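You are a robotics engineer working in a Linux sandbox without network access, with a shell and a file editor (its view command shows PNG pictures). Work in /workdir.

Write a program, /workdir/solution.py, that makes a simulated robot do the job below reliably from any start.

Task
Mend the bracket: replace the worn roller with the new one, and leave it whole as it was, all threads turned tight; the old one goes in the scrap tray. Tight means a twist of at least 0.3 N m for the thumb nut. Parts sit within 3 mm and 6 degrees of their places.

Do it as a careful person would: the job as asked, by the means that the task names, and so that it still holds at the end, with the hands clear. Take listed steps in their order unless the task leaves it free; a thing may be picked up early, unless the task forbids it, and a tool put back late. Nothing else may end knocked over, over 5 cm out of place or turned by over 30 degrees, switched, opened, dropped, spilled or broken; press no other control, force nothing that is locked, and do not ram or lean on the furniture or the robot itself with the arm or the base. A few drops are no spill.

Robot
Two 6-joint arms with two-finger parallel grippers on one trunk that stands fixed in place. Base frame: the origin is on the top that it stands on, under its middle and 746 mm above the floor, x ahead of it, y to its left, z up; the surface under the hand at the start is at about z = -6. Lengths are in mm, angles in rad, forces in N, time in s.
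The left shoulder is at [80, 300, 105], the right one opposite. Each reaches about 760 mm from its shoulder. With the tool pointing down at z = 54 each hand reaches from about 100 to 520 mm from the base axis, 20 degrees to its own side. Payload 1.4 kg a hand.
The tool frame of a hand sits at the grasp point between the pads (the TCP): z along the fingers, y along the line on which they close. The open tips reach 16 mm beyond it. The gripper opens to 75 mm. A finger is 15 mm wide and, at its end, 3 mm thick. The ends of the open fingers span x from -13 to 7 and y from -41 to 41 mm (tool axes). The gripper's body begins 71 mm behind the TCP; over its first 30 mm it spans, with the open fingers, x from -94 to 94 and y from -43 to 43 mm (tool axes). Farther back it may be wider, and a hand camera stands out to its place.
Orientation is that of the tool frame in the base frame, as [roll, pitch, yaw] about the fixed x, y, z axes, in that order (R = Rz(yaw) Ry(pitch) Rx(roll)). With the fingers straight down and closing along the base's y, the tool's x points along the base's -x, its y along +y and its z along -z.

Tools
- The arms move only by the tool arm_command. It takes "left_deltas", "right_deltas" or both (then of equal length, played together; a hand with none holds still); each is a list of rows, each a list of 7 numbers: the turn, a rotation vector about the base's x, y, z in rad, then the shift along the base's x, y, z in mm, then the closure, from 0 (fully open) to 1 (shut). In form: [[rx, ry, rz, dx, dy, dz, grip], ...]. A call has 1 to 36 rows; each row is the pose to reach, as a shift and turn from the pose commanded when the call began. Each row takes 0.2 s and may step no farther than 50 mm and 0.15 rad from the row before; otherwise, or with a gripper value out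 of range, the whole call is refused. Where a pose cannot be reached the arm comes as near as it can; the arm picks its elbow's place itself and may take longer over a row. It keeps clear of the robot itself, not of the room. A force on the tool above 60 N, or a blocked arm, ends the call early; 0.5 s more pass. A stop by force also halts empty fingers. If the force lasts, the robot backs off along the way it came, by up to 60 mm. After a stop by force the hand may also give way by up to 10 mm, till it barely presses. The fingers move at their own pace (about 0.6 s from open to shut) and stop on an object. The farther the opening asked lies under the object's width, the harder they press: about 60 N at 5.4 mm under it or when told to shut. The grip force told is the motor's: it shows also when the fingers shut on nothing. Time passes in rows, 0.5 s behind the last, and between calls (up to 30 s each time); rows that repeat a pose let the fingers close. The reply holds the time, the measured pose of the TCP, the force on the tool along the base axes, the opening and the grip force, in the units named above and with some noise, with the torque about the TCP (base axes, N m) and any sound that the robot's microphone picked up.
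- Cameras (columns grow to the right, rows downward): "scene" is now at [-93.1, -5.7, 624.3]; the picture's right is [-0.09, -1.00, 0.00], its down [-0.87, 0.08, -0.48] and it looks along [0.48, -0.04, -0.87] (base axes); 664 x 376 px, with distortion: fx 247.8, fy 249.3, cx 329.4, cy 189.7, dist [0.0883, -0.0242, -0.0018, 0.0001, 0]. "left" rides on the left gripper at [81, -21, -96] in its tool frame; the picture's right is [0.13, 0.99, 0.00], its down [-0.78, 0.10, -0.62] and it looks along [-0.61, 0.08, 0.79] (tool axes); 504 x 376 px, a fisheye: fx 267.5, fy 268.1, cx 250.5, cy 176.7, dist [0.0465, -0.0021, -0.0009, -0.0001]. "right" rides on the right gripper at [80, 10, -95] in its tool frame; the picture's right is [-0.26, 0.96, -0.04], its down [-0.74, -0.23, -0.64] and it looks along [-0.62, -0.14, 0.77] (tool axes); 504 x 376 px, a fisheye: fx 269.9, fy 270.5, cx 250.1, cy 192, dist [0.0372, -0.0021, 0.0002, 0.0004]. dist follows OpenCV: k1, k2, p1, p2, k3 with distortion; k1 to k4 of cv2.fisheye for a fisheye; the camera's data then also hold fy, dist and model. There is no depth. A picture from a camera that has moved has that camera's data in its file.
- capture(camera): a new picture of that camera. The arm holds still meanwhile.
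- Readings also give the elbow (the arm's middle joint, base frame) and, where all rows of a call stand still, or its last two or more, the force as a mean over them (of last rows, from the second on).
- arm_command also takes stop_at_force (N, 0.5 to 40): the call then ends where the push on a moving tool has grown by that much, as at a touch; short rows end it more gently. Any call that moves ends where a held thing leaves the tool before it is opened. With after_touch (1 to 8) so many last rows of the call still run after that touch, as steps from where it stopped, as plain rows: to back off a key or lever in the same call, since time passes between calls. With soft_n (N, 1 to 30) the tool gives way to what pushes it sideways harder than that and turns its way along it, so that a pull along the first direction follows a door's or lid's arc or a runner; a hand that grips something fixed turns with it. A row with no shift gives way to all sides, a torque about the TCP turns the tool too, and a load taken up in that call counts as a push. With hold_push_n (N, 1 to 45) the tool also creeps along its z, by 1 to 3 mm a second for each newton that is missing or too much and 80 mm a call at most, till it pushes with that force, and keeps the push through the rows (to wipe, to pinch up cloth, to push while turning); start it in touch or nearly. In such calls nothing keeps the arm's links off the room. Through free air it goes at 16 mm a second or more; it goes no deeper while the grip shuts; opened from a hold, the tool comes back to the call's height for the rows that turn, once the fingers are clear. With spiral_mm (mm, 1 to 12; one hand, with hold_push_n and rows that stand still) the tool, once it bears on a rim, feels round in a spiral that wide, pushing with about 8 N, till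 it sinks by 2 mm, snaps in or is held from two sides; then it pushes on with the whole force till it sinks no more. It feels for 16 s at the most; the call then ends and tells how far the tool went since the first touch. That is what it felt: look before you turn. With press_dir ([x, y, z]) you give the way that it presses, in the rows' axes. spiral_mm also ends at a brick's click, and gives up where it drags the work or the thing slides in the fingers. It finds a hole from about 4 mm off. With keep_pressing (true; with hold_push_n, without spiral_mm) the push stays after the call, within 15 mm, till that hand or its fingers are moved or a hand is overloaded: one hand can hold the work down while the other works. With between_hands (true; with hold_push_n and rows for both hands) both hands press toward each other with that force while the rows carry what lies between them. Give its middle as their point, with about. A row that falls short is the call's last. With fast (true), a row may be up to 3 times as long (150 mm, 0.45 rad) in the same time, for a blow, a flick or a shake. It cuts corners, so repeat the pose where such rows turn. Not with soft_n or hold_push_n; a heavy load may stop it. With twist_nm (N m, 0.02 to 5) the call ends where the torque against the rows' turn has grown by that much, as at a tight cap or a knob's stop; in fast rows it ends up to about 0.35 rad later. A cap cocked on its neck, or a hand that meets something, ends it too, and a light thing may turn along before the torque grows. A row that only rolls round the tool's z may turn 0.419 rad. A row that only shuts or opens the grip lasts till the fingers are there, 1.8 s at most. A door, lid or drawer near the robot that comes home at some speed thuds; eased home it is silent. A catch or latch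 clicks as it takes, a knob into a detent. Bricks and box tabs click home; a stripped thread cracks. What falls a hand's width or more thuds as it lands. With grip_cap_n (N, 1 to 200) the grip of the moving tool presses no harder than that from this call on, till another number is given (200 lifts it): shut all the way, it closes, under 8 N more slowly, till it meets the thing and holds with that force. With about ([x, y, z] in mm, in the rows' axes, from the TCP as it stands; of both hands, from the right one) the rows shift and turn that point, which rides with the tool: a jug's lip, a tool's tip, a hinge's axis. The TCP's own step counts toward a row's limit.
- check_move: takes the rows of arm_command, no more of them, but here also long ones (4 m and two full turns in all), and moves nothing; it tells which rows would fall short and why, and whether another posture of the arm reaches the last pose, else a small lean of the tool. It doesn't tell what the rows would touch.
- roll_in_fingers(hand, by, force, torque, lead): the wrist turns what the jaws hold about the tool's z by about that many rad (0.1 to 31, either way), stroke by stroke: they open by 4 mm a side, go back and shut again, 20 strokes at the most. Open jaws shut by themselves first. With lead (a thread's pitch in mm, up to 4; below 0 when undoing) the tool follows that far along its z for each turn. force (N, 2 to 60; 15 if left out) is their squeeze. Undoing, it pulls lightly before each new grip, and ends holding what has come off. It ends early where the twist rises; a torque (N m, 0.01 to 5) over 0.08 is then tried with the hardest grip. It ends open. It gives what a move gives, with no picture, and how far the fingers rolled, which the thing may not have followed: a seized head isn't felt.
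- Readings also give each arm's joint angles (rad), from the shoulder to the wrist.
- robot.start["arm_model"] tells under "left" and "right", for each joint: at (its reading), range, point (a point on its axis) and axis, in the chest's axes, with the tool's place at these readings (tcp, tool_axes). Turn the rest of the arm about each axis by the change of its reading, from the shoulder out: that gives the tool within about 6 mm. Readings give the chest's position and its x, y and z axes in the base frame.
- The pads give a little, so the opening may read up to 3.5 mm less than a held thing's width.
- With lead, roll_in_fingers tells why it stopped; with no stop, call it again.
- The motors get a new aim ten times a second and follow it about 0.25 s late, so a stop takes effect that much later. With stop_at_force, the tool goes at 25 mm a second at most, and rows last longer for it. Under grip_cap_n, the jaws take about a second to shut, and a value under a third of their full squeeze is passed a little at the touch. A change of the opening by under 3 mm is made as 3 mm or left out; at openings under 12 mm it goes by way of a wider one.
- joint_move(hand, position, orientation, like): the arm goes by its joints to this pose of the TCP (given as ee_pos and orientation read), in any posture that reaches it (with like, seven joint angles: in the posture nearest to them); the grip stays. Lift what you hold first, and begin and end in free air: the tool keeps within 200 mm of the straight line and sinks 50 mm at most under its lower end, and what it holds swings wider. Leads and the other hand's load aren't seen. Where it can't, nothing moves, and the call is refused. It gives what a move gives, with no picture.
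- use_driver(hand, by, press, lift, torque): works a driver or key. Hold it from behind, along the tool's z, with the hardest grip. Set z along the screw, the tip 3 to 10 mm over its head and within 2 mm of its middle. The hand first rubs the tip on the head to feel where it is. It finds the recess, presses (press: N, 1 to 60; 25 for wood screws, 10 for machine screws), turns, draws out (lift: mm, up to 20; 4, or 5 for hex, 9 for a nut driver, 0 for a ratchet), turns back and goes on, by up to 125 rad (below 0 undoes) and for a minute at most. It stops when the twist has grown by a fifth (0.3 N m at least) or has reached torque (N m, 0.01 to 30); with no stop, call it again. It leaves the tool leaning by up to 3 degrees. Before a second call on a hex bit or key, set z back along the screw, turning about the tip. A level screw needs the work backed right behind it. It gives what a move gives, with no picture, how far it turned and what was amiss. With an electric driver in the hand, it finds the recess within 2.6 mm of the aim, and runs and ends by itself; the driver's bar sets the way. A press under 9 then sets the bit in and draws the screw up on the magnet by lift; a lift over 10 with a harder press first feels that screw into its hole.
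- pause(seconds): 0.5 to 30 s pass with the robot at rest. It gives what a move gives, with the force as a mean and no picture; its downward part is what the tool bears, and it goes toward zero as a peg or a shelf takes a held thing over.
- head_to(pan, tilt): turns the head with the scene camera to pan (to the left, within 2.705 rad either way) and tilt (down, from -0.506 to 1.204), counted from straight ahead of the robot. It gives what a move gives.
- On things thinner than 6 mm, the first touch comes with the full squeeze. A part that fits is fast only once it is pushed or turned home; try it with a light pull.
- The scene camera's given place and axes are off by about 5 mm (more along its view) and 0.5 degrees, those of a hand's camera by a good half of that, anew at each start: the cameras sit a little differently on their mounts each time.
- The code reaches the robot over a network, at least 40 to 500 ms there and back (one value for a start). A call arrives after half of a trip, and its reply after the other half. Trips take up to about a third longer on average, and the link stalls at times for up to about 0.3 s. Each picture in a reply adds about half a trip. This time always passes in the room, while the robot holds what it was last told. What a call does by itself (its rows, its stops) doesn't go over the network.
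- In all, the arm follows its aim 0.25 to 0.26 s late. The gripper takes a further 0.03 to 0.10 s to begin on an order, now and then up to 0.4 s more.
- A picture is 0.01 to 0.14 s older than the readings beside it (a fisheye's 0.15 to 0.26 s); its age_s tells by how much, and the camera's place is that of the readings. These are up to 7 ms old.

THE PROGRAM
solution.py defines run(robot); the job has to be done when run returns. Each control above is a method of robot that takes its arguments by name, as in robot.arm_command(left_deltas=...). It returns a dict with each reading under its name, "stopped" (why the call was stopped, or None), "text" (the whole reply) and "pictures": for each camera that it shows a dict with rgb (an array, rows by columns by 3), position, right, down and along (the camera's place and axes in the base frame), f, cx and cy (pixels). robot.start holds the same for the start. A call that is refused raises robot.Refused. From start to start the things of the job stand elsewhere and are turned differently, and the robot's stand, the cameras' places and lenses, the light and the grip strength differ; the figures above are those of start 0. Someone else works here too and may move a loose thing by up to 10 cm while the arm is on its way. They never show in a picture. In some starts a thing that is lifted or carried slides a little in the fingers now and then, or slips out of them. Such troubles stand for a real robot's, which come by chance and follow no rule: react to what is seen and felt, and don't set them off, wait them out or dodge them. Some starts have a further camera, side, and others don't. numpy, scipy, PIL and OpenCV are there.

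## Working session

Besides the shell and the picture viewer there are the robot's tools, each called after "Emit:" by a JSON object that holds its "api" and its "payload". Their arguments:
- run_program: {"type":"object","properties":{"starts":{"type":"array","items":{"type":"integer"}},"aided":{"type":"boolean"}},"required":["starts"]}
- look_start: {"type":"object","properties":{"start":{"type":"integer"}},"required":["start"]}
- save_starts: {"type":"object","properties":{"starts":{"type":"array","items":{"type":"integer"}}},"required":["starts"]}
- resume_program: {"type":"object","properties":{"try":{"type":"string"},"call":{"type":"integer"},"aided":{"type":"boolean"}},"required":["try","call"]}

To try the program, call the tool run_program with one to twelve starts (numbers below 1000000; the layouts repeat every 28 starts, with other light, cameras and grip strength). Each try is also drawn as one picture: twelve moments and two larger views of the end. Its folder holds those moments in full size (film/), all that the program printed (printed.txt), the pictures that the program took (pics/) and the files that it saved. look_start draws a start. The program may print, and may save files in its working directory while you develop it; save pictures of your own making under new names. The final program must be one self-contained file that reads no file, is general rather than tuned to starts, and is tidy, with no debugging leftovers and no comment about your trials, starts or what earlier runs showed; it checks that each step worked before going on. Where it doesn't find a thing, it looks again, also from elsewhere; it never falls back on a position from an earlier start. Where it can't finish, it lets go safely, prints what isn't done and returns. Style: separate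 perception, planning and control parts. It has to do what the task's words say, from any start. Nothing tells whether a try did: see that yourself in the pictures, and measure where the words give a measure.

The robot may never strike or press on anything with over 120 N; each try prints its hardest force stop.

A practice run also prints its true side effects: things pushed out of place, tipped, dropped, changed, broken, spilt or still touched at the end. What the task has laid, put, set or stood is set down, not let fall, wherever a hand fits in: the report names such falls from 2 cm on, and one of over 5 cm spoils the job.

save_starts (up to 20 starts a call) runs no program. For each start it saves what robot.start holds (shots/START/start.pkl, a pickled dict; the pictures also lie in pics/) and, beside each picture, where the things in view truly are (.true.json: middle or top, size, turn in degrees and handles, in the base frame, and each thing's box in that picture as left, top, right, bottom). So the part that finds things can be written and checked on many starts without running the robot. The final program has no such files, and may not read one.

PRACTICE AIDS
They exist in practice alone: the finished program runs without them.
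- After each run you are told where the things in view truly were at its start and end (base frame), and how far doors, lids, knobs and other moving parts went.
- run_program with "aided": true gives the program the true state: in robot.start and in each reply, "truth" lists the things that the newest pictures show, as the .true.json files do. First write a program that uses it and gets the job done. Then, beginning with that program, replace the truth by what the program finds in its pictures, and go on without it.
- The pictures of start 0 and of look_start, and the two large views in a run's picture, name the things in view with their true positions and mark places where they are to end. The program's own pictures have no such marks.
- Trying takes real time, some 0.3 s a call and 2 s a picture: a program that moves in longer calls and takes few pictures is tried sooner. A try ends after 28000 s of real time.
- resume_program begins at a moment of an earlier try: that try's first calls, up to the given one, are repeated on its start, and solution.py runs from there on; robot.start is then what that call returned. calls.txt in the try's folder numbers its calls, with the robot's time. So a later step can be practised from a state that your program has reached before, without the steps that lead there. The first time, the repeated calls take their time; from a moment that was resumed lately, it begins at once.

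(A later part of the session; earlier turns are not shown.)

```bash
cd /workdir; ls; wc -l src/*.py; cat src/m_arm.py
```

```text
__pycache__
pics
runs
shots
solution.py
src
start0
tools
view
   109 src/a_geometry.py
   103 src/b_shapes.py
    83 src/c_parts.py
   279 src/d_photo.py
   155 src/e_calib.py
    90 src/f_overhead.py
   324 src/g_scene.py
   294 src/h_plan.py
   240 src/m_arm.py
   580 src/n_job.py
  2257 total
# ======================================================================================
# Control: one arm
# ======================================================================================

class Arm:
    """Moves one hand to true poses and keeps track of what its motors were last told."""

    ROW_SHIFT, ROW_TURN, ROWS = 40.0, 0.14, 36
    JOINT_MARGIN = 0.025
    STIFFNESS = np.array([80.0, 80.0, 80.0, 10.0, 10.0, 5.0])  # N m / rad

    def __init__(self, robot, side, calibration):
        self.robot, self.side, self.calibration = robot, side, calibration
        self.chain = calibration.chains[side]
        self.foot = self.chain.foot
        self.stated_mount = inv(self.chain.rest_tool) @ stated_pose(robot.start["pictures"][side])
        self._read(robot.start)
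        self.aim, self.asked_opening = self.angles, self.opening
        self.goal, self.trim, self.usual_trim = self.tool, np.zeros(6), np.zeros(6)
        self.rest, self.swing_radius = drawn_in(self, 0.0), DRAWN_IN
        self.load, self.sounds, self.other, self.fell_short = None, "", None, False

    def _read(self, reply):
        def reading(name):
            return reply[f"{self.side}_{name}"]
        pose = pose_of(reading("ee_pos"), Rotation.from_euler("xyz", reading("orientation")).as_rotvec())
        coarse = np.array(reading("joint angles"))[JOINTS]
        fine = self.chain.inverse(pose, coarse)
        self.angles = coarse if fine is None else fine
        self.opening, self.squeeze, self.twist = reading("opening"), reading("grip_force"), reading("torque")[2]

    @property
    def tool(self):
        return self.calibration.tool(self.side, self.angles)

    def picture(self):
        picture = self.robot.capture(camera=self.side)["pictures"][self.side]
        self.angles = self.chain.inverse(stated_pose(picture) @ inv(self.stated_mount), self.angles)
        return picture

    def reach(self, tool):
        """Joint readings for a true tool pose, leant outward about the fingertips as far as the wrist needs."""
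        axis = np.cross(along(bearing(tips_of(tool) - self.foot)), UP)
        lean, angles = 0.0, None
        while lean < 1.3:
            angles = self.calibration.angles_for(self.side, turned(tool, axis * lean, tips_of(tool)), angles)
            excess = 0.3 if angles is None else angles[3] - self.chain.limits[3, 1] + self.JOINT_MARGIN
            if excess < 0.003:
                return angles
            lean += excess / 3
        raise Trouble("a pose is out of the arm's reach")

    def misfit(self, tool):
        """By how much a pose would take a joint too near to its limit."""
        angles = self.calibration.angles_for(self.side, tool)
        return 9.0 if angles is None else max(0.0, 2 * self.JOINT_MARGIN - self.chain.slack(angles))

    def _accepts(self, tools, others=()):
        try:
            rows = self._rows(map(self.reach, tools))
            rows.update(self.other._rows(map(self.other.reach, others)) if others else {})
        except Trouble:
            return False
        return "every row is in reach" in self.robot.check_move(**rows)["text"]

    def route(self, start, end):
        """A few poses on the way that the hand travels from a start to above an end."""
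        return [start] + self.arc(self.overhead(start), self.overhead(end))[::-4][::-1]

    def may_go(self, *tools):
        """Whether the robot takes these poses, and the way to them, to be clear of itself."""
        return self._accepts(self.route(self.goal, tools[0]) + list(tools))

    def may_go_beside(self, rest, tools, other_tool):
        """The same, once the other hand has gone to a pose while this one waits at a rest."""
        first = self.other.route(self.other.goal, other_tool) + [other_tool]
        then = self.route(rest, tools[0]) + tools
        return self._accepts([rest] * len(first) + then, first + [other_tool] * len(then))

    def balls(self, tool=None, opening=None):
        """Centres and radii of balls that cover the hand and the arm, as they are or with the tool at a pose."""
        angles = self.angles if tool is None else self.reach(tool)
        centres, radii = hand_balls(opening or self.opening, self.calibration.mounts[self.side])
        pivots = self.chain.forward(angles)[1]
        links = np.vstack([np.linspace(a, b, 9) for a, b in zip(pivots[:3], pivots[1:])])
        return (np.vstack([apply(self.calibration.tool(self.side, angles), centres), links]),
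                np.r_[radii, np.full(len(links), 42.0)])

    def _rows(self, steps):
        origin, rows, last = self.chain.forward(self.aim)[0], [], np.zeros(3)
        closure = float(np.clip(1 - self.asked_opening / FULL_OPENING, 0, 1))
        for angles in steps:
            pose = self.chain.forward(angles)[0]
            turn = turn_between(origin, pose)
            last = turn * (1 - 2 * np.pi / norm(turn)) if norm(turn - last) > np.pi else turn
            rows.append(np.r_[last, (pose - origin)[:3, 3], closure].tolist())
        return {f"{self.side}_deltas": rows}

    def _steps(self, stops, pace):
        """Joint readings, one for each row, that lead through the stops."""
        steps = [self.aim]
        for angles in stops:
            for count in itertools.count(1):
                between = np.linspace(steps[-1], angles, count + 1)
                poses = [self.chain.forward(a)[0] for a in between]
                moves = np.array([six_of(inv(a) @ b) for a, b in zip(poses, poses[1:])]).reshape(-1, 2, 3)
                if (norm(moves, axis=2) / pace <= [self.ROW_SHIFT, self.ROW_TURN]).all():
                    break
            steps += list(between[1:])
        return steps[1:]

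    def _command(self, steps, options):
        """Makes one call of the robot, and tells why it was stopped."""
        reply = self.robot.arm_command(**self._rows(steps), **options)
        self._read(reply)
        self.other._read(reply)
        self.calibration.arm_moved(self.side)
        self.sounds += "".join(line for line in reply["text"].splitlines() if line.startswith("heard"))
        self.aim, self.fell_short, part = steps[-1], "out of reach" in reply["text"], self.load
        if reply["stopped"]:  # both hands are now commanded to where they are
            self.aim, self.other.aim = self.angles, self.other.angles
        if part and (self.squeeze < 0.35 or self.opening < part.span * self.calibration.size - 7):
            self.goal = self.tool
            part.lose(self.tool @ part.grip)
            self.let_go()
            raise Trouble(f"the {part.name} slipped out of the fingers")
        return reply["stopped"] or ""

    def play(self, stops, **options):
        """Goes through a list of joint readings. Tells whether a twist ended it."""
        steps = list(np.clip(stops, *self.chain.limits.T))
        while steps:
            steps = self._steps(steps, 2.2 if options.get("fast") else 1)
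            stop, done = self._command(steps[:self.ROWS], options), self.ROWS
            if "left the tool" in stop:  # this is also told of a soft part that only gives way
                done = max(1, int(re.search(r"\d+", stop)[0]) - 1)
            elif stop:
                self.goal = self.tool
                if "twist" in stop or "torque" in stop:
                    return True
                raise Trouble(f"the {self.side} arm was {stop}")
            steps = steps[done:]
        return False

    def follow(self, tools, opening=None, **options):
        self.asked_opening = self.asked_opening if opening is None else opening
        stops = [self.reach(pose_of(self.trim[:3]) @ turned(tool, self.trim[3:], tips_of(tool))) for tool in tools]
        self.goal = tools[-1]
        twisted = self.play(stops, **options)
        if self.fell_short and np.abs(self.aim - self.angles).max() > 0.08:
            self.goal = self.tool
            self.play([self.angles])
            raise Trouble(f"the {self.side} arm falls short of its goal")
        return twisted

    @staticmethod
    def line(start, end, step):
        shift, turn = tips_of(end) - tips_of(start), turn_between(start, end)
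        count = int(max(norm(shift) / step, norm(turn) / 0.12)) + 1
        return [pose_of(shift * share) @ turned(start, turn * share, tips_of(start))
                for share in np.linspace(0, 1, count + 1)[1:]]

    def arc(self, start, end):
        """A way round the arm's foot, drawn in for a wide swing, that keeps the wrist's roll in its range."""
        def polar(tool):
            tips = tips_of(tool) - self.foot
            swing, heading = bearing(tips), heading_of(tool)
            slant = rotation(-UP * swing) @ turn_between(hand_pose(tips, heading), tool)
            return np.r_[norm(tips[:2]), swing, tips[2], wrap(heading - swing), slant]
        corners = [polar(start), polar(end)]
        if abs(corners[1][1] - corners[0][1]) > 0.45:
            radius = max(self.swing_radius, 240 * bool(self.load and not self.load.kind.is_round))
            corners[1:1] = [np.r_[min(corner[0], radius), corner[1:4], corner[4:] / 3] for corner in corners]
        tools = []
        for first, last in zip(corners, corners[1:]):
            change = last - first
            count = np.ceil(max(norm(change[:3] * [1, max(first[0], last[0]), 1]) / 28,
                                norm([change[1] + change[3], *change[4:]]) / 0.125))
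            for radius, swing, height, roll, *slant in np.linspace(first, last, int(count) + 1)[1:]:
                tips = self.foot + along(swing) * radius + UP * height
                tools.append(turned(hand_pose(tips, swing + roll), rotation(UP * swing) @ slant, tips))
        return tools

    def move(self, tool, step=10.0, opening=None):
        """Goes straight to a pose, by about step mm a row."""
        self.trim = (self.trim + self.usual_trim) / 2
        self.follow(self.line(self.goal, tool, step), opening)

    def overhead(self, tool):
        """The pose straight above this one at which the hand and its load pass over the bracket."""
        lowest = tips_of(tool)[2]
        if self.load:
            lowest = min(lowest, apply(tool @ self.load.grip, self.load.kind.hull * self.calibration.size)[:, 2].min())
        return raised(tool, max(0.0, CARRY - lowest))

    def travel(self, tool, opening=None):
        """Goes up, across and down to a pose."""
        up, over = self.overhead(self.goal), self.overhead(tool)
        if opening is not None and (up - self.goal)[2, 3] > 30:
            self.move(up, 20)
        self.trim = self.usual_trim
        self.follow(self.line(self.goal, up, 20) + self.arc(up, over) + self.line(over, tool, 18) + [tool], opening)
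        if not self.load and self.aim[3] > max(self.angles[3] + 0.03, self.chain.limits[3, 1] - 0.05):
            self.chain.limits[3, 1] = max(self.angles[3] + 0.005, 1.4)  # the wrist has met its stop early
        self.settle(8.0)

    def settle(self, tolerance, lever=0.0):
        """Trims the command till the hand rests near its goal. A lever makes its attitude count as well."""
        goal = self.calibration.tool(self.side, self.reach(self.goal))
        limit = np.array([4, 4, 6, 0.02, 0.02, 0.02])
        for last in (False, False, False, True):
            miss = np.r_[tips_of(goal) - tips_of(self.tool), turn_between(self.tool, goal)]
            self.usual_trim = 0.8 * self.usual_trim + 0.2 * np.clip(self.trim + miss, -limit, limit)
            if last or norm(miss * [1, 1, 0.8, lever / 3, lever / 3, lever]) < tolerance:
                break
            self.trim = np.clip(self.trim + 0.7 * miss, -2 * limit, 2 * limit)
            self.follow([self.goal])
        if norm(miss[:3]) > 10:
            self.goal = self.tool
            raise Trouble(f"something is in the {self.side} hand's way")

    def lead_for(self, force, torque=(0, 0, 0)):
        """How far the motors' aim must lead the soft joints for the fingertips to exert a force and a torque."""
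        tool, pivots, axes = self.chain.forward(self.angles)
        return (axes * (np.cross(tips_of(tool) - pivots, force) / 1000 + torque)).sum(1) / self.STIFFNESS

    def shut(self, squeeze, opening):
        self.asked_opening = max(0.0, opening)
        self.play([self.aim], grip_cap_n=squeeze)

    def open(self, opening):
        self.asked_opening = opening
        self.play([self.aim])

    def let_go(self):
        part, self.load = self.load, None
        part.holder = None
        self.open(part.kind.width + 12)
```

```bash
cd /workdir; sed -n 1,480p src/n_job.py
```

```text
# ======================================================================================
# Control: handling the parts
# ======================================================================================

HOLDING_FORCE, FIRM_SQUEEZE = 24.0, 58.0  # N
NUT_TORQUE = 0.48  # N m, with a margin for the error of the reading


class Handler:
    """Finds, picks up, lays down, takes off and fits single parts."""

    def __init__(self, robot):
        calibration = Calibration(robot.start)
        self.arms = [Arm(robot, side, calibration) for side in ("right", "left")]
        self.worker, self.helper = self.arms
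        self.worker.other, self.helper.other = self.helper, self.worker
        self.scene = Scene(robot, calibration, self.arms)
        self.planner = Planner(self.scene)
        self.holding = False

    def go_to_rest(self, arm):
        if norm(arm.goal - arm.rest) > 1:
            arm.travel(arm.rest, None if arm.load else FULL_OPENING)

    def make_way(self, arm):
        """Takes the other arm back to its rest, unless it holds the plate."""
        if not self.holding:
            self.go_to_rest(arm.other)

    def look_from(self, arm, tool):
        self.make_way(arm)
        arm.travel(tool, None if arm.load else FULL_OPENING)
        return self.scene.chart_table(self.scene.photo(arm))

    def look_around(self):
        """Photos from the fixed cameras, then from each hand in turn, near and far."""
        yield from map(self.scene.chart_table, self.scene.fixed_photos())
        for radius, arm in itertools.product((DRAWN_IN, 315), (self.worker, self.helper)):
            for tool in self.planner.table_views(arm, radius):
                yield self.look_from(arm, tool)
            yield from map(self.scene.chart_table, self.scene.fixed_photos())

    def look_at(self, point):
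        """Photos of a place from close by."""
        arm = min(self.arms, key=lambda arm: norm(point - arm.foot) - 150 * (arm is self.worker))
        self.make_way(arm)
        for tool in self.planner.views_of(arm, point):
            yield self.look_from(arm, tool)

    def look_at_bracket(self, arm):
        photo = self.scene.look_at_bracket(arm)
        if not photo:
            any(map(self.scene.follow_bracket, self.scene.fixed_photos()))
            raise Trouble("the bracket isn't where it was")
        return photo

    def hover(self, arm, aim, opening=None):
        """Goes to a pose that aim() gives by the bracket's place, till a look confirms that place."""
        for _ in range(4):
            arm.travel(aim(), opening)
            photo = self.look_at_bracket(arm)
            if norm(tips_of(aim()) - tips_of(arm.tool)) < 10:
                break
        return photo

    def look_at_post(self, part):
        """Notes how high a part stands on its post, if it is there."""
        arm, scene = self.worker, self.scene
        self.make_way(arm)
        grasp, part.rise = self.planner.post_grasp(arm, part), part.rise or UNSEATED
        photo = self.hover(arm, lambda: arm.overhead(scene.seat(part) @ grasp), FULL_OPENING)
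        rise = scene.height_over_seat(part, photo)
        part.rise = None if rise is None else rise * (rise > 2.7)

    def search(self, part):
        """Finds a loose part: near where it was lost, or wherever a patch of its colour shows from afar."""
        scene, visited = self.scene, []

        def is_at(point):
            if point is None or len(visited) > 6 or any(norm((point - other)[:2]) < 60 for other in visited):
                return False
            visited.append(point)
            return any(scene.spot(part, photo) for photo in self.look_at(point))

        def shows(photo):
            leads = (photo.on_level(pixel, level) for pixel, level, _ in scene.hints(part, photo))
            return scene.spot(part, photo) or any(map(is_at, list(leads)[:2]))
        if not (is_at(part.last_at) or any(map(shows, self.look_around()))):
            part.decoys.clear()
            part.lose(scene.seat(part))
            raise Trouble(f"the {part.name} can't be found")

    def grip(self, arm, part, squeeze=None):
        """Settles the open fingers round a part, shuts them and notes how it sits in them."""
        kind, size, pose = part.kind, self.scene.size, self.scene.pose(part)
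        for more in (0.0, 0.5, 1.0):
            arm.settle(1.5 if kind is NUT else 1.0)
            span = kind.span(inv(pose) @ arm.tool) * size
            arm.shut(squeeze or kind.squeeze, span - kind.give - more)
            grasp = inv(pose) @ arm.tool
            height = tips_of(grasp)[2]
            too_low = part.rise is not None and height < 0.5
            too_high = is_upright(pose) and height > kind.body_top * size - 2.2
            if not (too_low or too_high) and -5.5 < arm.opening - span < 2.5 and arm.squeeze > 1:
                return part.take(arm, kind.pinched(grasp, size))
            arm.open(kind.width + 14)
        part.lose(pose)
        raise Trouble(f"the fingers missed the {part.name}")

    def release(self, part, pose=None, rise=None):
        part.pose, part.rise, part.last_at = pose, rise, self.scene.pose(part)[:3, 3]
        part.holder.let_go()

    def pick_up(self, arm, part, onward=None):
        """Picks up a loose part, following it if it has been moved. False if no grasp serves."""
        scene, kind = self.scene, part.kind
        for _ in range(6):
            if part.pose is None:
                self.search(part)
            self.make_way(arm)
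            planned, grasp = part.pose, self.planner.table_grasp(arm, part, onward)
            if grasp is None:
                return False
            arm.travel(raised(planned @ grasp, 70), FULL_OPENING)
            if not scene.spot(part, scene.photo(arm)):
                part.decoys.append(planned[:3, 3])
                part.lose(planned)
            elif is_near(part.pose, planned, 8):
                planned, tool = part.pose, part.pose @ grasp
                top = apply(planned, kind.body_hull * scene.size)[:, 2].max()
                arm.move(raised(tool, top + 8 - tips_of(tool)[2]), 12, kind.width + 14)
                arm.settle(2.0)
                if scene.spot(part, scene.photo(arm)) and is_near(part.pose, planned, 6):
                    arm.move(part.pose @ inv(planned) @ arm.goal)
                    arm.move(part.pose @ grasp, 5)
                    self.grip(arm, part)
                    arm.move(raised(arm.goal, 20), 7)
                    return True
        raise Trouble(f"the {part.name} isn't where it was seen")

    def set_down(self, part, pose):
        """Lowers a held part till it bears on what is under the pose, lets it go and sees that it stays."""
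        arm, scene, kind = part.holder, self.scene, part.kind
        arm.move(raised(pose, 18) @ inv(part.grip), 18)
        scene.gauge(part, scene.photo(arm))
        arm.move(raised(pose, 7) @ inv(part.grip), 6)
        arm.settle(2.0)
        for depth in (4, 7, 10):
            arm.move(raised(pose, -depth) @ inv(part.grip), 3)
            if scene.pose(part)[2, 3] > pose[2, 3] - depth + 1.5:
                break
        rest = scene.pose(part)
        level = apply(rest, kind.hull * scene.size)[:, 2].min()
        arm.move(raised(arm.goal, 2))
        self.release(part, kind.resting(levelled(rest), scene.size, level) if is_upright(rest) else rest)
        arm.move(raised(arm.goal, 45), 12)
        if not scene.spot(part, scene.photo(arm)):
            part.lose(rest)
            raise Trouble(f"the {part.name} didn't stay where it was put")

    def lay_aside(self, part, taker=None):
        """Sets a held part down on a free place of the table."""
        arm, scene = part.holder, self.scene
        self.make_way(arm)
        for _ in range(5):
            pose = self.planner.parking(arm, part, taker or arm, None if taker else self.helper)
            arm.travel(arm.overhead(pose @ inv(part.grip)))
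            if scene.is_free(part.kind, pose, scene.photo(arm)):
                return self.set_down(part, pose)
        raise Trouble(f"there is no free place for the {part.name}")

    def fetch(self, arm, part, onward):
        """Gets a loose part into an arm's fingers, by way of other places on the table if need be."""
        for _ in range(6):
            if self.planner.suits(arm, part, onward):
                return
            if part.holder:
                self.lay_aside(part, arm)
            if not self.pick_up(arm, part, onward):
                hands = sorted(self.arms, key=lambda hand: norm(part.pose[:3, 3] - hand.foot))
                if not any(self.pick_up(hand, part) for hand in hands):
                    part.decoys.append(part.pose[:3, 3])
                    part.lose(part.pose)
                    break
        raise Trouble(f"the {part.name} is out of reach")

    def reach_down_to(self, part, grasp):
        """Puts the worker's open fingers round a part that is on its post."""
        arm, scene = self.worker, self.scene
        self.hover(arm, lambda: scene.on_bracket(part.post, HOVER) @ grasp, part.kind.width + 14)
        arm.move(scene.on_bracket(part.post, HOVER) @ grasp)
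        arm.settle(2.5)
        arm.move(scene.pose(part) @ grasp, 8)

    def height_of(self, part):
        """The height of a held part's underside at its higher hole, in the bracket's nominal size."""
        holes = [(x * self.scene.size, 0, 0) for x in part.kind.holes]
        return apply(self.scene.pose(part), holes)[:, 2].max() / self.scene.size

    def wiggle(self, part, sideways, down=0.0):
        """Pushes a held part round in circles, and swings a long one, so that it finds its way past an edge."""
        arm, twist = part.holder, sideways * np.ptp(part.kind.holes) / 2500
        centre = arm.aim + arm.lead_for(-UP * down)
        arm.play([centre + arm.lead_for(along(angle) * sideways, UP * twist * np.sin(angle * 0.75))
                  for angle in np.arange(16) * np.pi / 4] + [centre])

    def draw_off(self, part):
        """Draws a held part straight up off its post, without lifting the bracket along."""
        arm, size = part.holder, self.scene.size
        for _ in range(16):
            height = self.height_of(part)
            if height > POST_TOP + 3:
                return
            lag = (arm.goal @ part.grip)[2, 3] - height * size
            arm.move(raised(arm.goal, 15 - lag), 4)
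            if self.height_of(part) < height + 4:
                self.wiggle(part, 1.0)
        raise Trouble(f"the {part.name} sticks on its post")

    def take_off(self, part):
        self.make_way(self.worker)
        self.reach_down_to(part, self.planner.post_grasp(self.worker, part))
        self.grip(self.worker, part)
        self.draw_off(part)

    def line_up(self, part):
        """Brings a held part just over its post."""
        arm, scene = part.holder, self.scene
        self.make_way(arm)
        over = scene.on_bracket(part.post, HOVER)
        spin = inv(over) @ self.planner.setting(arm, part.kind, inv(part.grip), over, 1.0)[0]

        def aim(height=HOVER):
            return scene.on_bracket(part.post, height) @ spin @ inv(part.grip)
        photo = self.hover(arm, lambda: aim(HOVER + 8))
        if not scene.gauge(part, photo):
            part.is_askew = True
            raise Trouble(f"the {part.name} sits askew in the fingers")
        gone = scene.missing_under(part, photo)
        if gone:
            gone.lose(scene.seat(gone))
            raise Trouble(f"the {gone.name} has left its post")
        arm.move(aim(), 4)
        scene.gauge(part, self.look_at_bracket(arm))
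        arm.move(aim(POST_TOP + 3), 2)
        arm.settle(0.9, np.ptp(part.kind.holes) / 2)

    def push_to(self, part, height, below):
        """Lowers a part on its post to a height and pushes on lightly. Tells whether it gets below the other one."""
        arm, scene = part.holder, self.scene
        goal = raised(arm.goal, height * scene.size - (arm.goal @ part.grip)[2, 3])
        if self.height_of(part) > height + 10:
            arm.move(raised(goal, 5), 5)
        arm.move(goal, 2)
        arm.play([arm.aim + arm.lead_for(-UP * force) for force in (0.7, 1.4, 2.0)])
        for sideways in (1.0, 1.5, 2.0, 2.5, 3.0):
            if self.height_of(part) < below:
                break
            self.wiggle(part, sideways, 0.2)
            if norm(apply(scene.pose(part) - scene.seat(part), part.kind.grip_point)[:2]) > 4.5:
                return False
        return self.height_of(part) < below

    def slide_down(self, part, floor):
        """Slides a held part down its post to about the floor, working it past the edges on the way."""
        edges = [edge for edge in (POST_TOP, PIN_TOP if part.kind is IDLER else SHANK_TOP)
                 if floor < edge < self.height_of(part) + 2]
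        if not (all(self.push_to(part, edge - 1.5, edge - 2.7) for edge in edges)
                and (self.push_to(part, floor - 1, floor + 2.5) or self.height_of(part) < floor + 6)):
            part.is_askew = True
            self.draw_off(part)
            raise Trouble(f"the {part.name} caught on its post")
        part.holder.move(raised(part.holder.goal, -1.5))

    def touch_plate(self, part):
        """Sets the helper's fingertips on the plate. Returns a way to work on the part that stays free."""
        helper, scene = self.helper, self.scene
        back = inv(scene.calibration.bracket)

        def now(tool, height=0.0):
            return raised(scene.calibration.bracket @ back @ tool, height)
        self.make_way(helper)
        way, self.worker.rest, tools, press = self.planner.hold(self.worker, helper, part)
        self.planner.failed_presses.append(press)
        self.make_way(helper)
        self.hover(helper, lambda: now(pose_of(-100 * press[:3, 2] * [1, 1, 0]) @ press, CARRY), FULL_OPENING)
        helper.move(now(press, CARRY), 20, PRESS_OPENING)
        helper.move(now(press, 25), 15)
        self.look_at_bracket(helper)
        helper.move(now(press, 8), 6)
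        helper.settle(2.0)
        if not self.worker.may_go(*map(now, tools)):
            raise Trouble("the hands would be in each other's way")
        helper.move(now(press, -3), 3)
        self.planner.failed_presses.pop()
        return way

    def bear_down(self):
        helper = self.helper
        helper.play([helper.aim + helper.lead_for(-UP * force) for force in np.linspace(0, HOLDING_FORCE, 9)])

    @contextlib.contextmanager
    def plate_held(self, part):
        """Has the helper press the plate down while the worker is at a part, and gives the way to work on it."""
        way, helper = self.touch_plate(part), self.helper
        self.bear_down()
        self.holding = True
        try:
            yield way
        finally:
            self.holding = False
            self.get_clear(self.worker)
            self.go_to_rest(self.worker)
            self.ease_off(helper)
            self.go_to_rest(helper)

    def get_clear(self, arm):
        """Lets go of a held part that is still on its post."""
        part = arm.load
        if part and self.height_of(part) < POST_TOP - 2 and self.scene.over_plate(tips_of(arm.tool)):
            self.release(part, rise=max(UNSEATED, self.height_of(part) - SEATS[NUT]) if part.kind is NUT else UNSEATED)

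    def ease_off(self, arm):
        """Takes a push or a pull away by degrees."""
        arm.play(np.linspace(arm.aim, arm.reach(arm.goal), 7)[1:])

    def pull_off_ring(self, ring):
        """Pulls the ring off its tight seat while the helper holds the plate down."""
        arm = self.worker
        with self.plate_held(ring) as grasp:
            self.reach_down_to(ring, grasp)
            self.grip(arm, ring)
            unloaded, height = arm.aim, self.height_of(ring)
            for force in np.arange(3, 32, 2):
                arm.play([unloaded + arm.lead_for(UP * (force - less)) for less in (1, 0)])
                if self.height_of(ring) > height + 5:
                    break
            arm.goal = raised(arm.goal, (self.height_of(ring) - height) * self.scene.size)
            self.draw_off(ring)

    def press_on_ring(self, ring):
        """Pushes the ring home with the fingertips on its top, astride the post."""
        arm = self.worker
        top = self.scene.on_bracket(ring.post, SEATS[RING] + RING.height)[:3, 3]
        touch = pose_of(top - tips_of(arm.goal)) @ arm.goal
        arm.move(raised(touch, 9))
        arm.open(17.0)
        arm.settle(1.0)
        arm.move(raised(touch, -2), 4)
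        unloaded = arm.aim
        for force in np.arange(3, 53, 3):
            if "snap" in arm.sounds:
                break
            arm.play([unloaded + arm.lead_for(-UP * (force - less)) for less in (1.5, 0)])
        self.ease_off(arm)
        arm.move(raised(touch, 9))
        arm.open(RING.width + 12)
        if "snap" not in arm.sounds:
            raise Trouble("the retaining ring doesn't snap on")

    def turn_nut(self, nut, angle, step=0.13, lift=0.0, **options):
        """Turns the worker's hand about a nut's post, following the thread if it holds the nut."""
        arm, axis = self.worker, self.scene.seat(nut)[:3, 3]
        climb = THREAD_PITCH * self.scene.size / (2 * np.pi) if arm.load else 0.0
        turns = np.linspace(0, angle, int(abs(angle) / step) + 2)[1:]
        tools = [raised(turned(arm.goal, UP * turn, axis), climb * turn) for turn in turns]
        return arm.follow(tools + [raised(tools[-1], lift)], **options)

    def regrip_nut(self, nut, rise, heading, lean, squeeze):
        """Lets a nut go, turns the hand back to a heading and grips it anew."""
        arm, scene = self.worker, self.scene
        self.release(nut, rise=rise)
        facing = bearing(scene.seat(nut)[:3, 3] - arm.foot)
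        self.turn_nut(nut, wrap(heading - facing) - wrap(heading_of(arm.goal) - facing), 0.28, fast=True)
        self.look_at_bracket(arm)
        arm.move(scene.pose(nut) @ self.planner.grasp_of(NUT, heading - yaw_of(scene.pose(nut)), lean))
        self.grip(arm, nut, squeeze)

    def unscrew(self, nut):
        """Undoes a nut stroke by stroke till it follows a light pull."""
        arm, scene, rise = self.worker, self.scene, nut.rise
        with self.plate_held(nut) as (lean, sweep):
            start = bearing(scene.seat(nut)[:3, 3] - arm.foot) - sweep
            self.reach_down_to(nut, self.planner.grasp_of(NUT, start - yaw_of(scene.seat(nut)), lean))
            self.grip(arm, nut, FIRM_SQUEEZE)
            for stroke in range(int(25 / sweep)):
                height = self.height_of(nut)
                self.turn_nut(nut, 2 * sweep, 0.13 if stroke else 0.06, lift=7.5)
                if self.height_of(nut) > height + 3.3:
                    return self.draw_off(nut)
                arm.move(raised(arm.goal, -7.5))
                rise = min(rise + THREAD_PITCH * scene.size * sweep / np.pi, THREAD_LENGTH)
                self.regrip_nut(nut, rise, start, lean, NUT.squeeze)
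            raise Trouble("a thumb nut doesn't come off")

    def screw_on(self, nut, lean, sweep):
        """Runs a held nut down its thread, slowly near the end, and tightens it."""
        arm, scene = self.worker, self.scene
        facing = bearing(scene.seat(nut)[:3, 3] - arm.foot)
        climb = THREAD_PITCH * scene.size / (2 * np.pi)
        rise, drag = min(self.height_of(nut) - SEATS[NUT], THREAD_LENGTH) * scene.size, [0.05]
        for _ in range(int(25 / sweep)):
            angle = -sweep - wrap(heading_of(arm.goal) - facing)
            rise = max(rise + climb * angle, UNSEATED)
            if self.turn_nut(nut, angle, 0.13 if rise > 1.2 else 0.07, twist_nm=0.2):
                self.bear_down()
                self.regrip_nut(nut, rise, facing + 0.6, lean, FIRM_SQUEEZE)
                if self.tighten(nut, np.median(drag)):
                    return self.release(nut, rise=UNSEATED)
            drag.append(arm.twist)
            self.regrip_nut(nut, rise, facing + sweep, lean, NUT.squeeze if rise > UNSEATED else FIRM_SQUEEZE)
        raise Trouble("a thumb nut doesn't get tight")

    def tighten(self, nut, drag):
        """Twists a held nut till it resists with the wanted torque beyond the wrist's own drag."""
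        arm, felt = self.worker, [0.0, 0.0]
        for _ in range(40):
            self.turn_nut(nut, -0.03)
            felt.append(arm.twist - drag)
            if np.mean(felt[-3:]) > NUT_TORQUE:
                return True
        return False


# ======================================================================================
# Control: the job
# ======================================================================================

ATTEMPTS = 8


class Job(Handler):
    """The steps of the repair. Each can be begun again from whatever state a mishap has left."""

    def get_bearings(self):
        scene = self.scene
        start_photos = list(scene.fixed_photos(scene.robot.start["pictures"]))
        if not any(map(scene.find_bracket, itertools.chain(start_photos, self.look_around()))):
            raise Trouble("the bracket can't be found")
        self.worker, self.helper = self.planner.worker_and_helper()
        self.make_way(self.worker)
        photos = []
        for tool in self.planner.bracket_views(self.worker):
            self.worker.travel(tool, FULL_OPENING)
            photos += filter(None, [scene.look_at_bracket(self.worker, (0.01, 15, 50))])
        if len(photos) < 3:
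            raise Trouble("the hand camera doesn't show the bracket")
        self.post = scene.name_rollers(photos)
        photos = list(map(scene.chart_table, photos + start_photos))
        photos += itertools.islice(self.look_around(), 3 + 2 * len(scene.fixed_cameras))
        scene.tray = next((tray for tray in map(find_tray, photos[::-1]) if tray is not None), None)
        roller = scene.parts[ROLLER, self.post]
        if not any(scene.spot(roller, photo) for photo in photos[::-1]):
            self.search(roller)
        for arm in self.arms:
            arm.swing_radius = self.planner.swing_radius(arm)

    def track_down(self, part):
        """Frees the hands of other things and finds a part that has got lost; it may be on its post."""
        for arm in self.arms:
            if arm.load not in (None, part):
                self.lay_aside(arm.load)
        if self.scene.pose(part) is None and self.scene.over_plate(part.last_at):
            self.look_at_post(part)
        if self.scene.pose(part) is None:
            self.search(part)

    def remove(self, part):
        self.track_down(part)
        if part.rise is not None:
            {NUT: self.unscrew, RING: self.pull_off_ring}.get(part.kind, self.take_off)(part)
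        elif not part.holder:
            self.fetch(self.worker, part, self.scene.on_bracket(part.post, HOVER))
        self.lay_aside(part)

    def put_on_post(self, part):
        """Gets a part, that is held or already on its post, as far down as it slides."""
        if part.holder:
            self.line_up(part)
        else:
```

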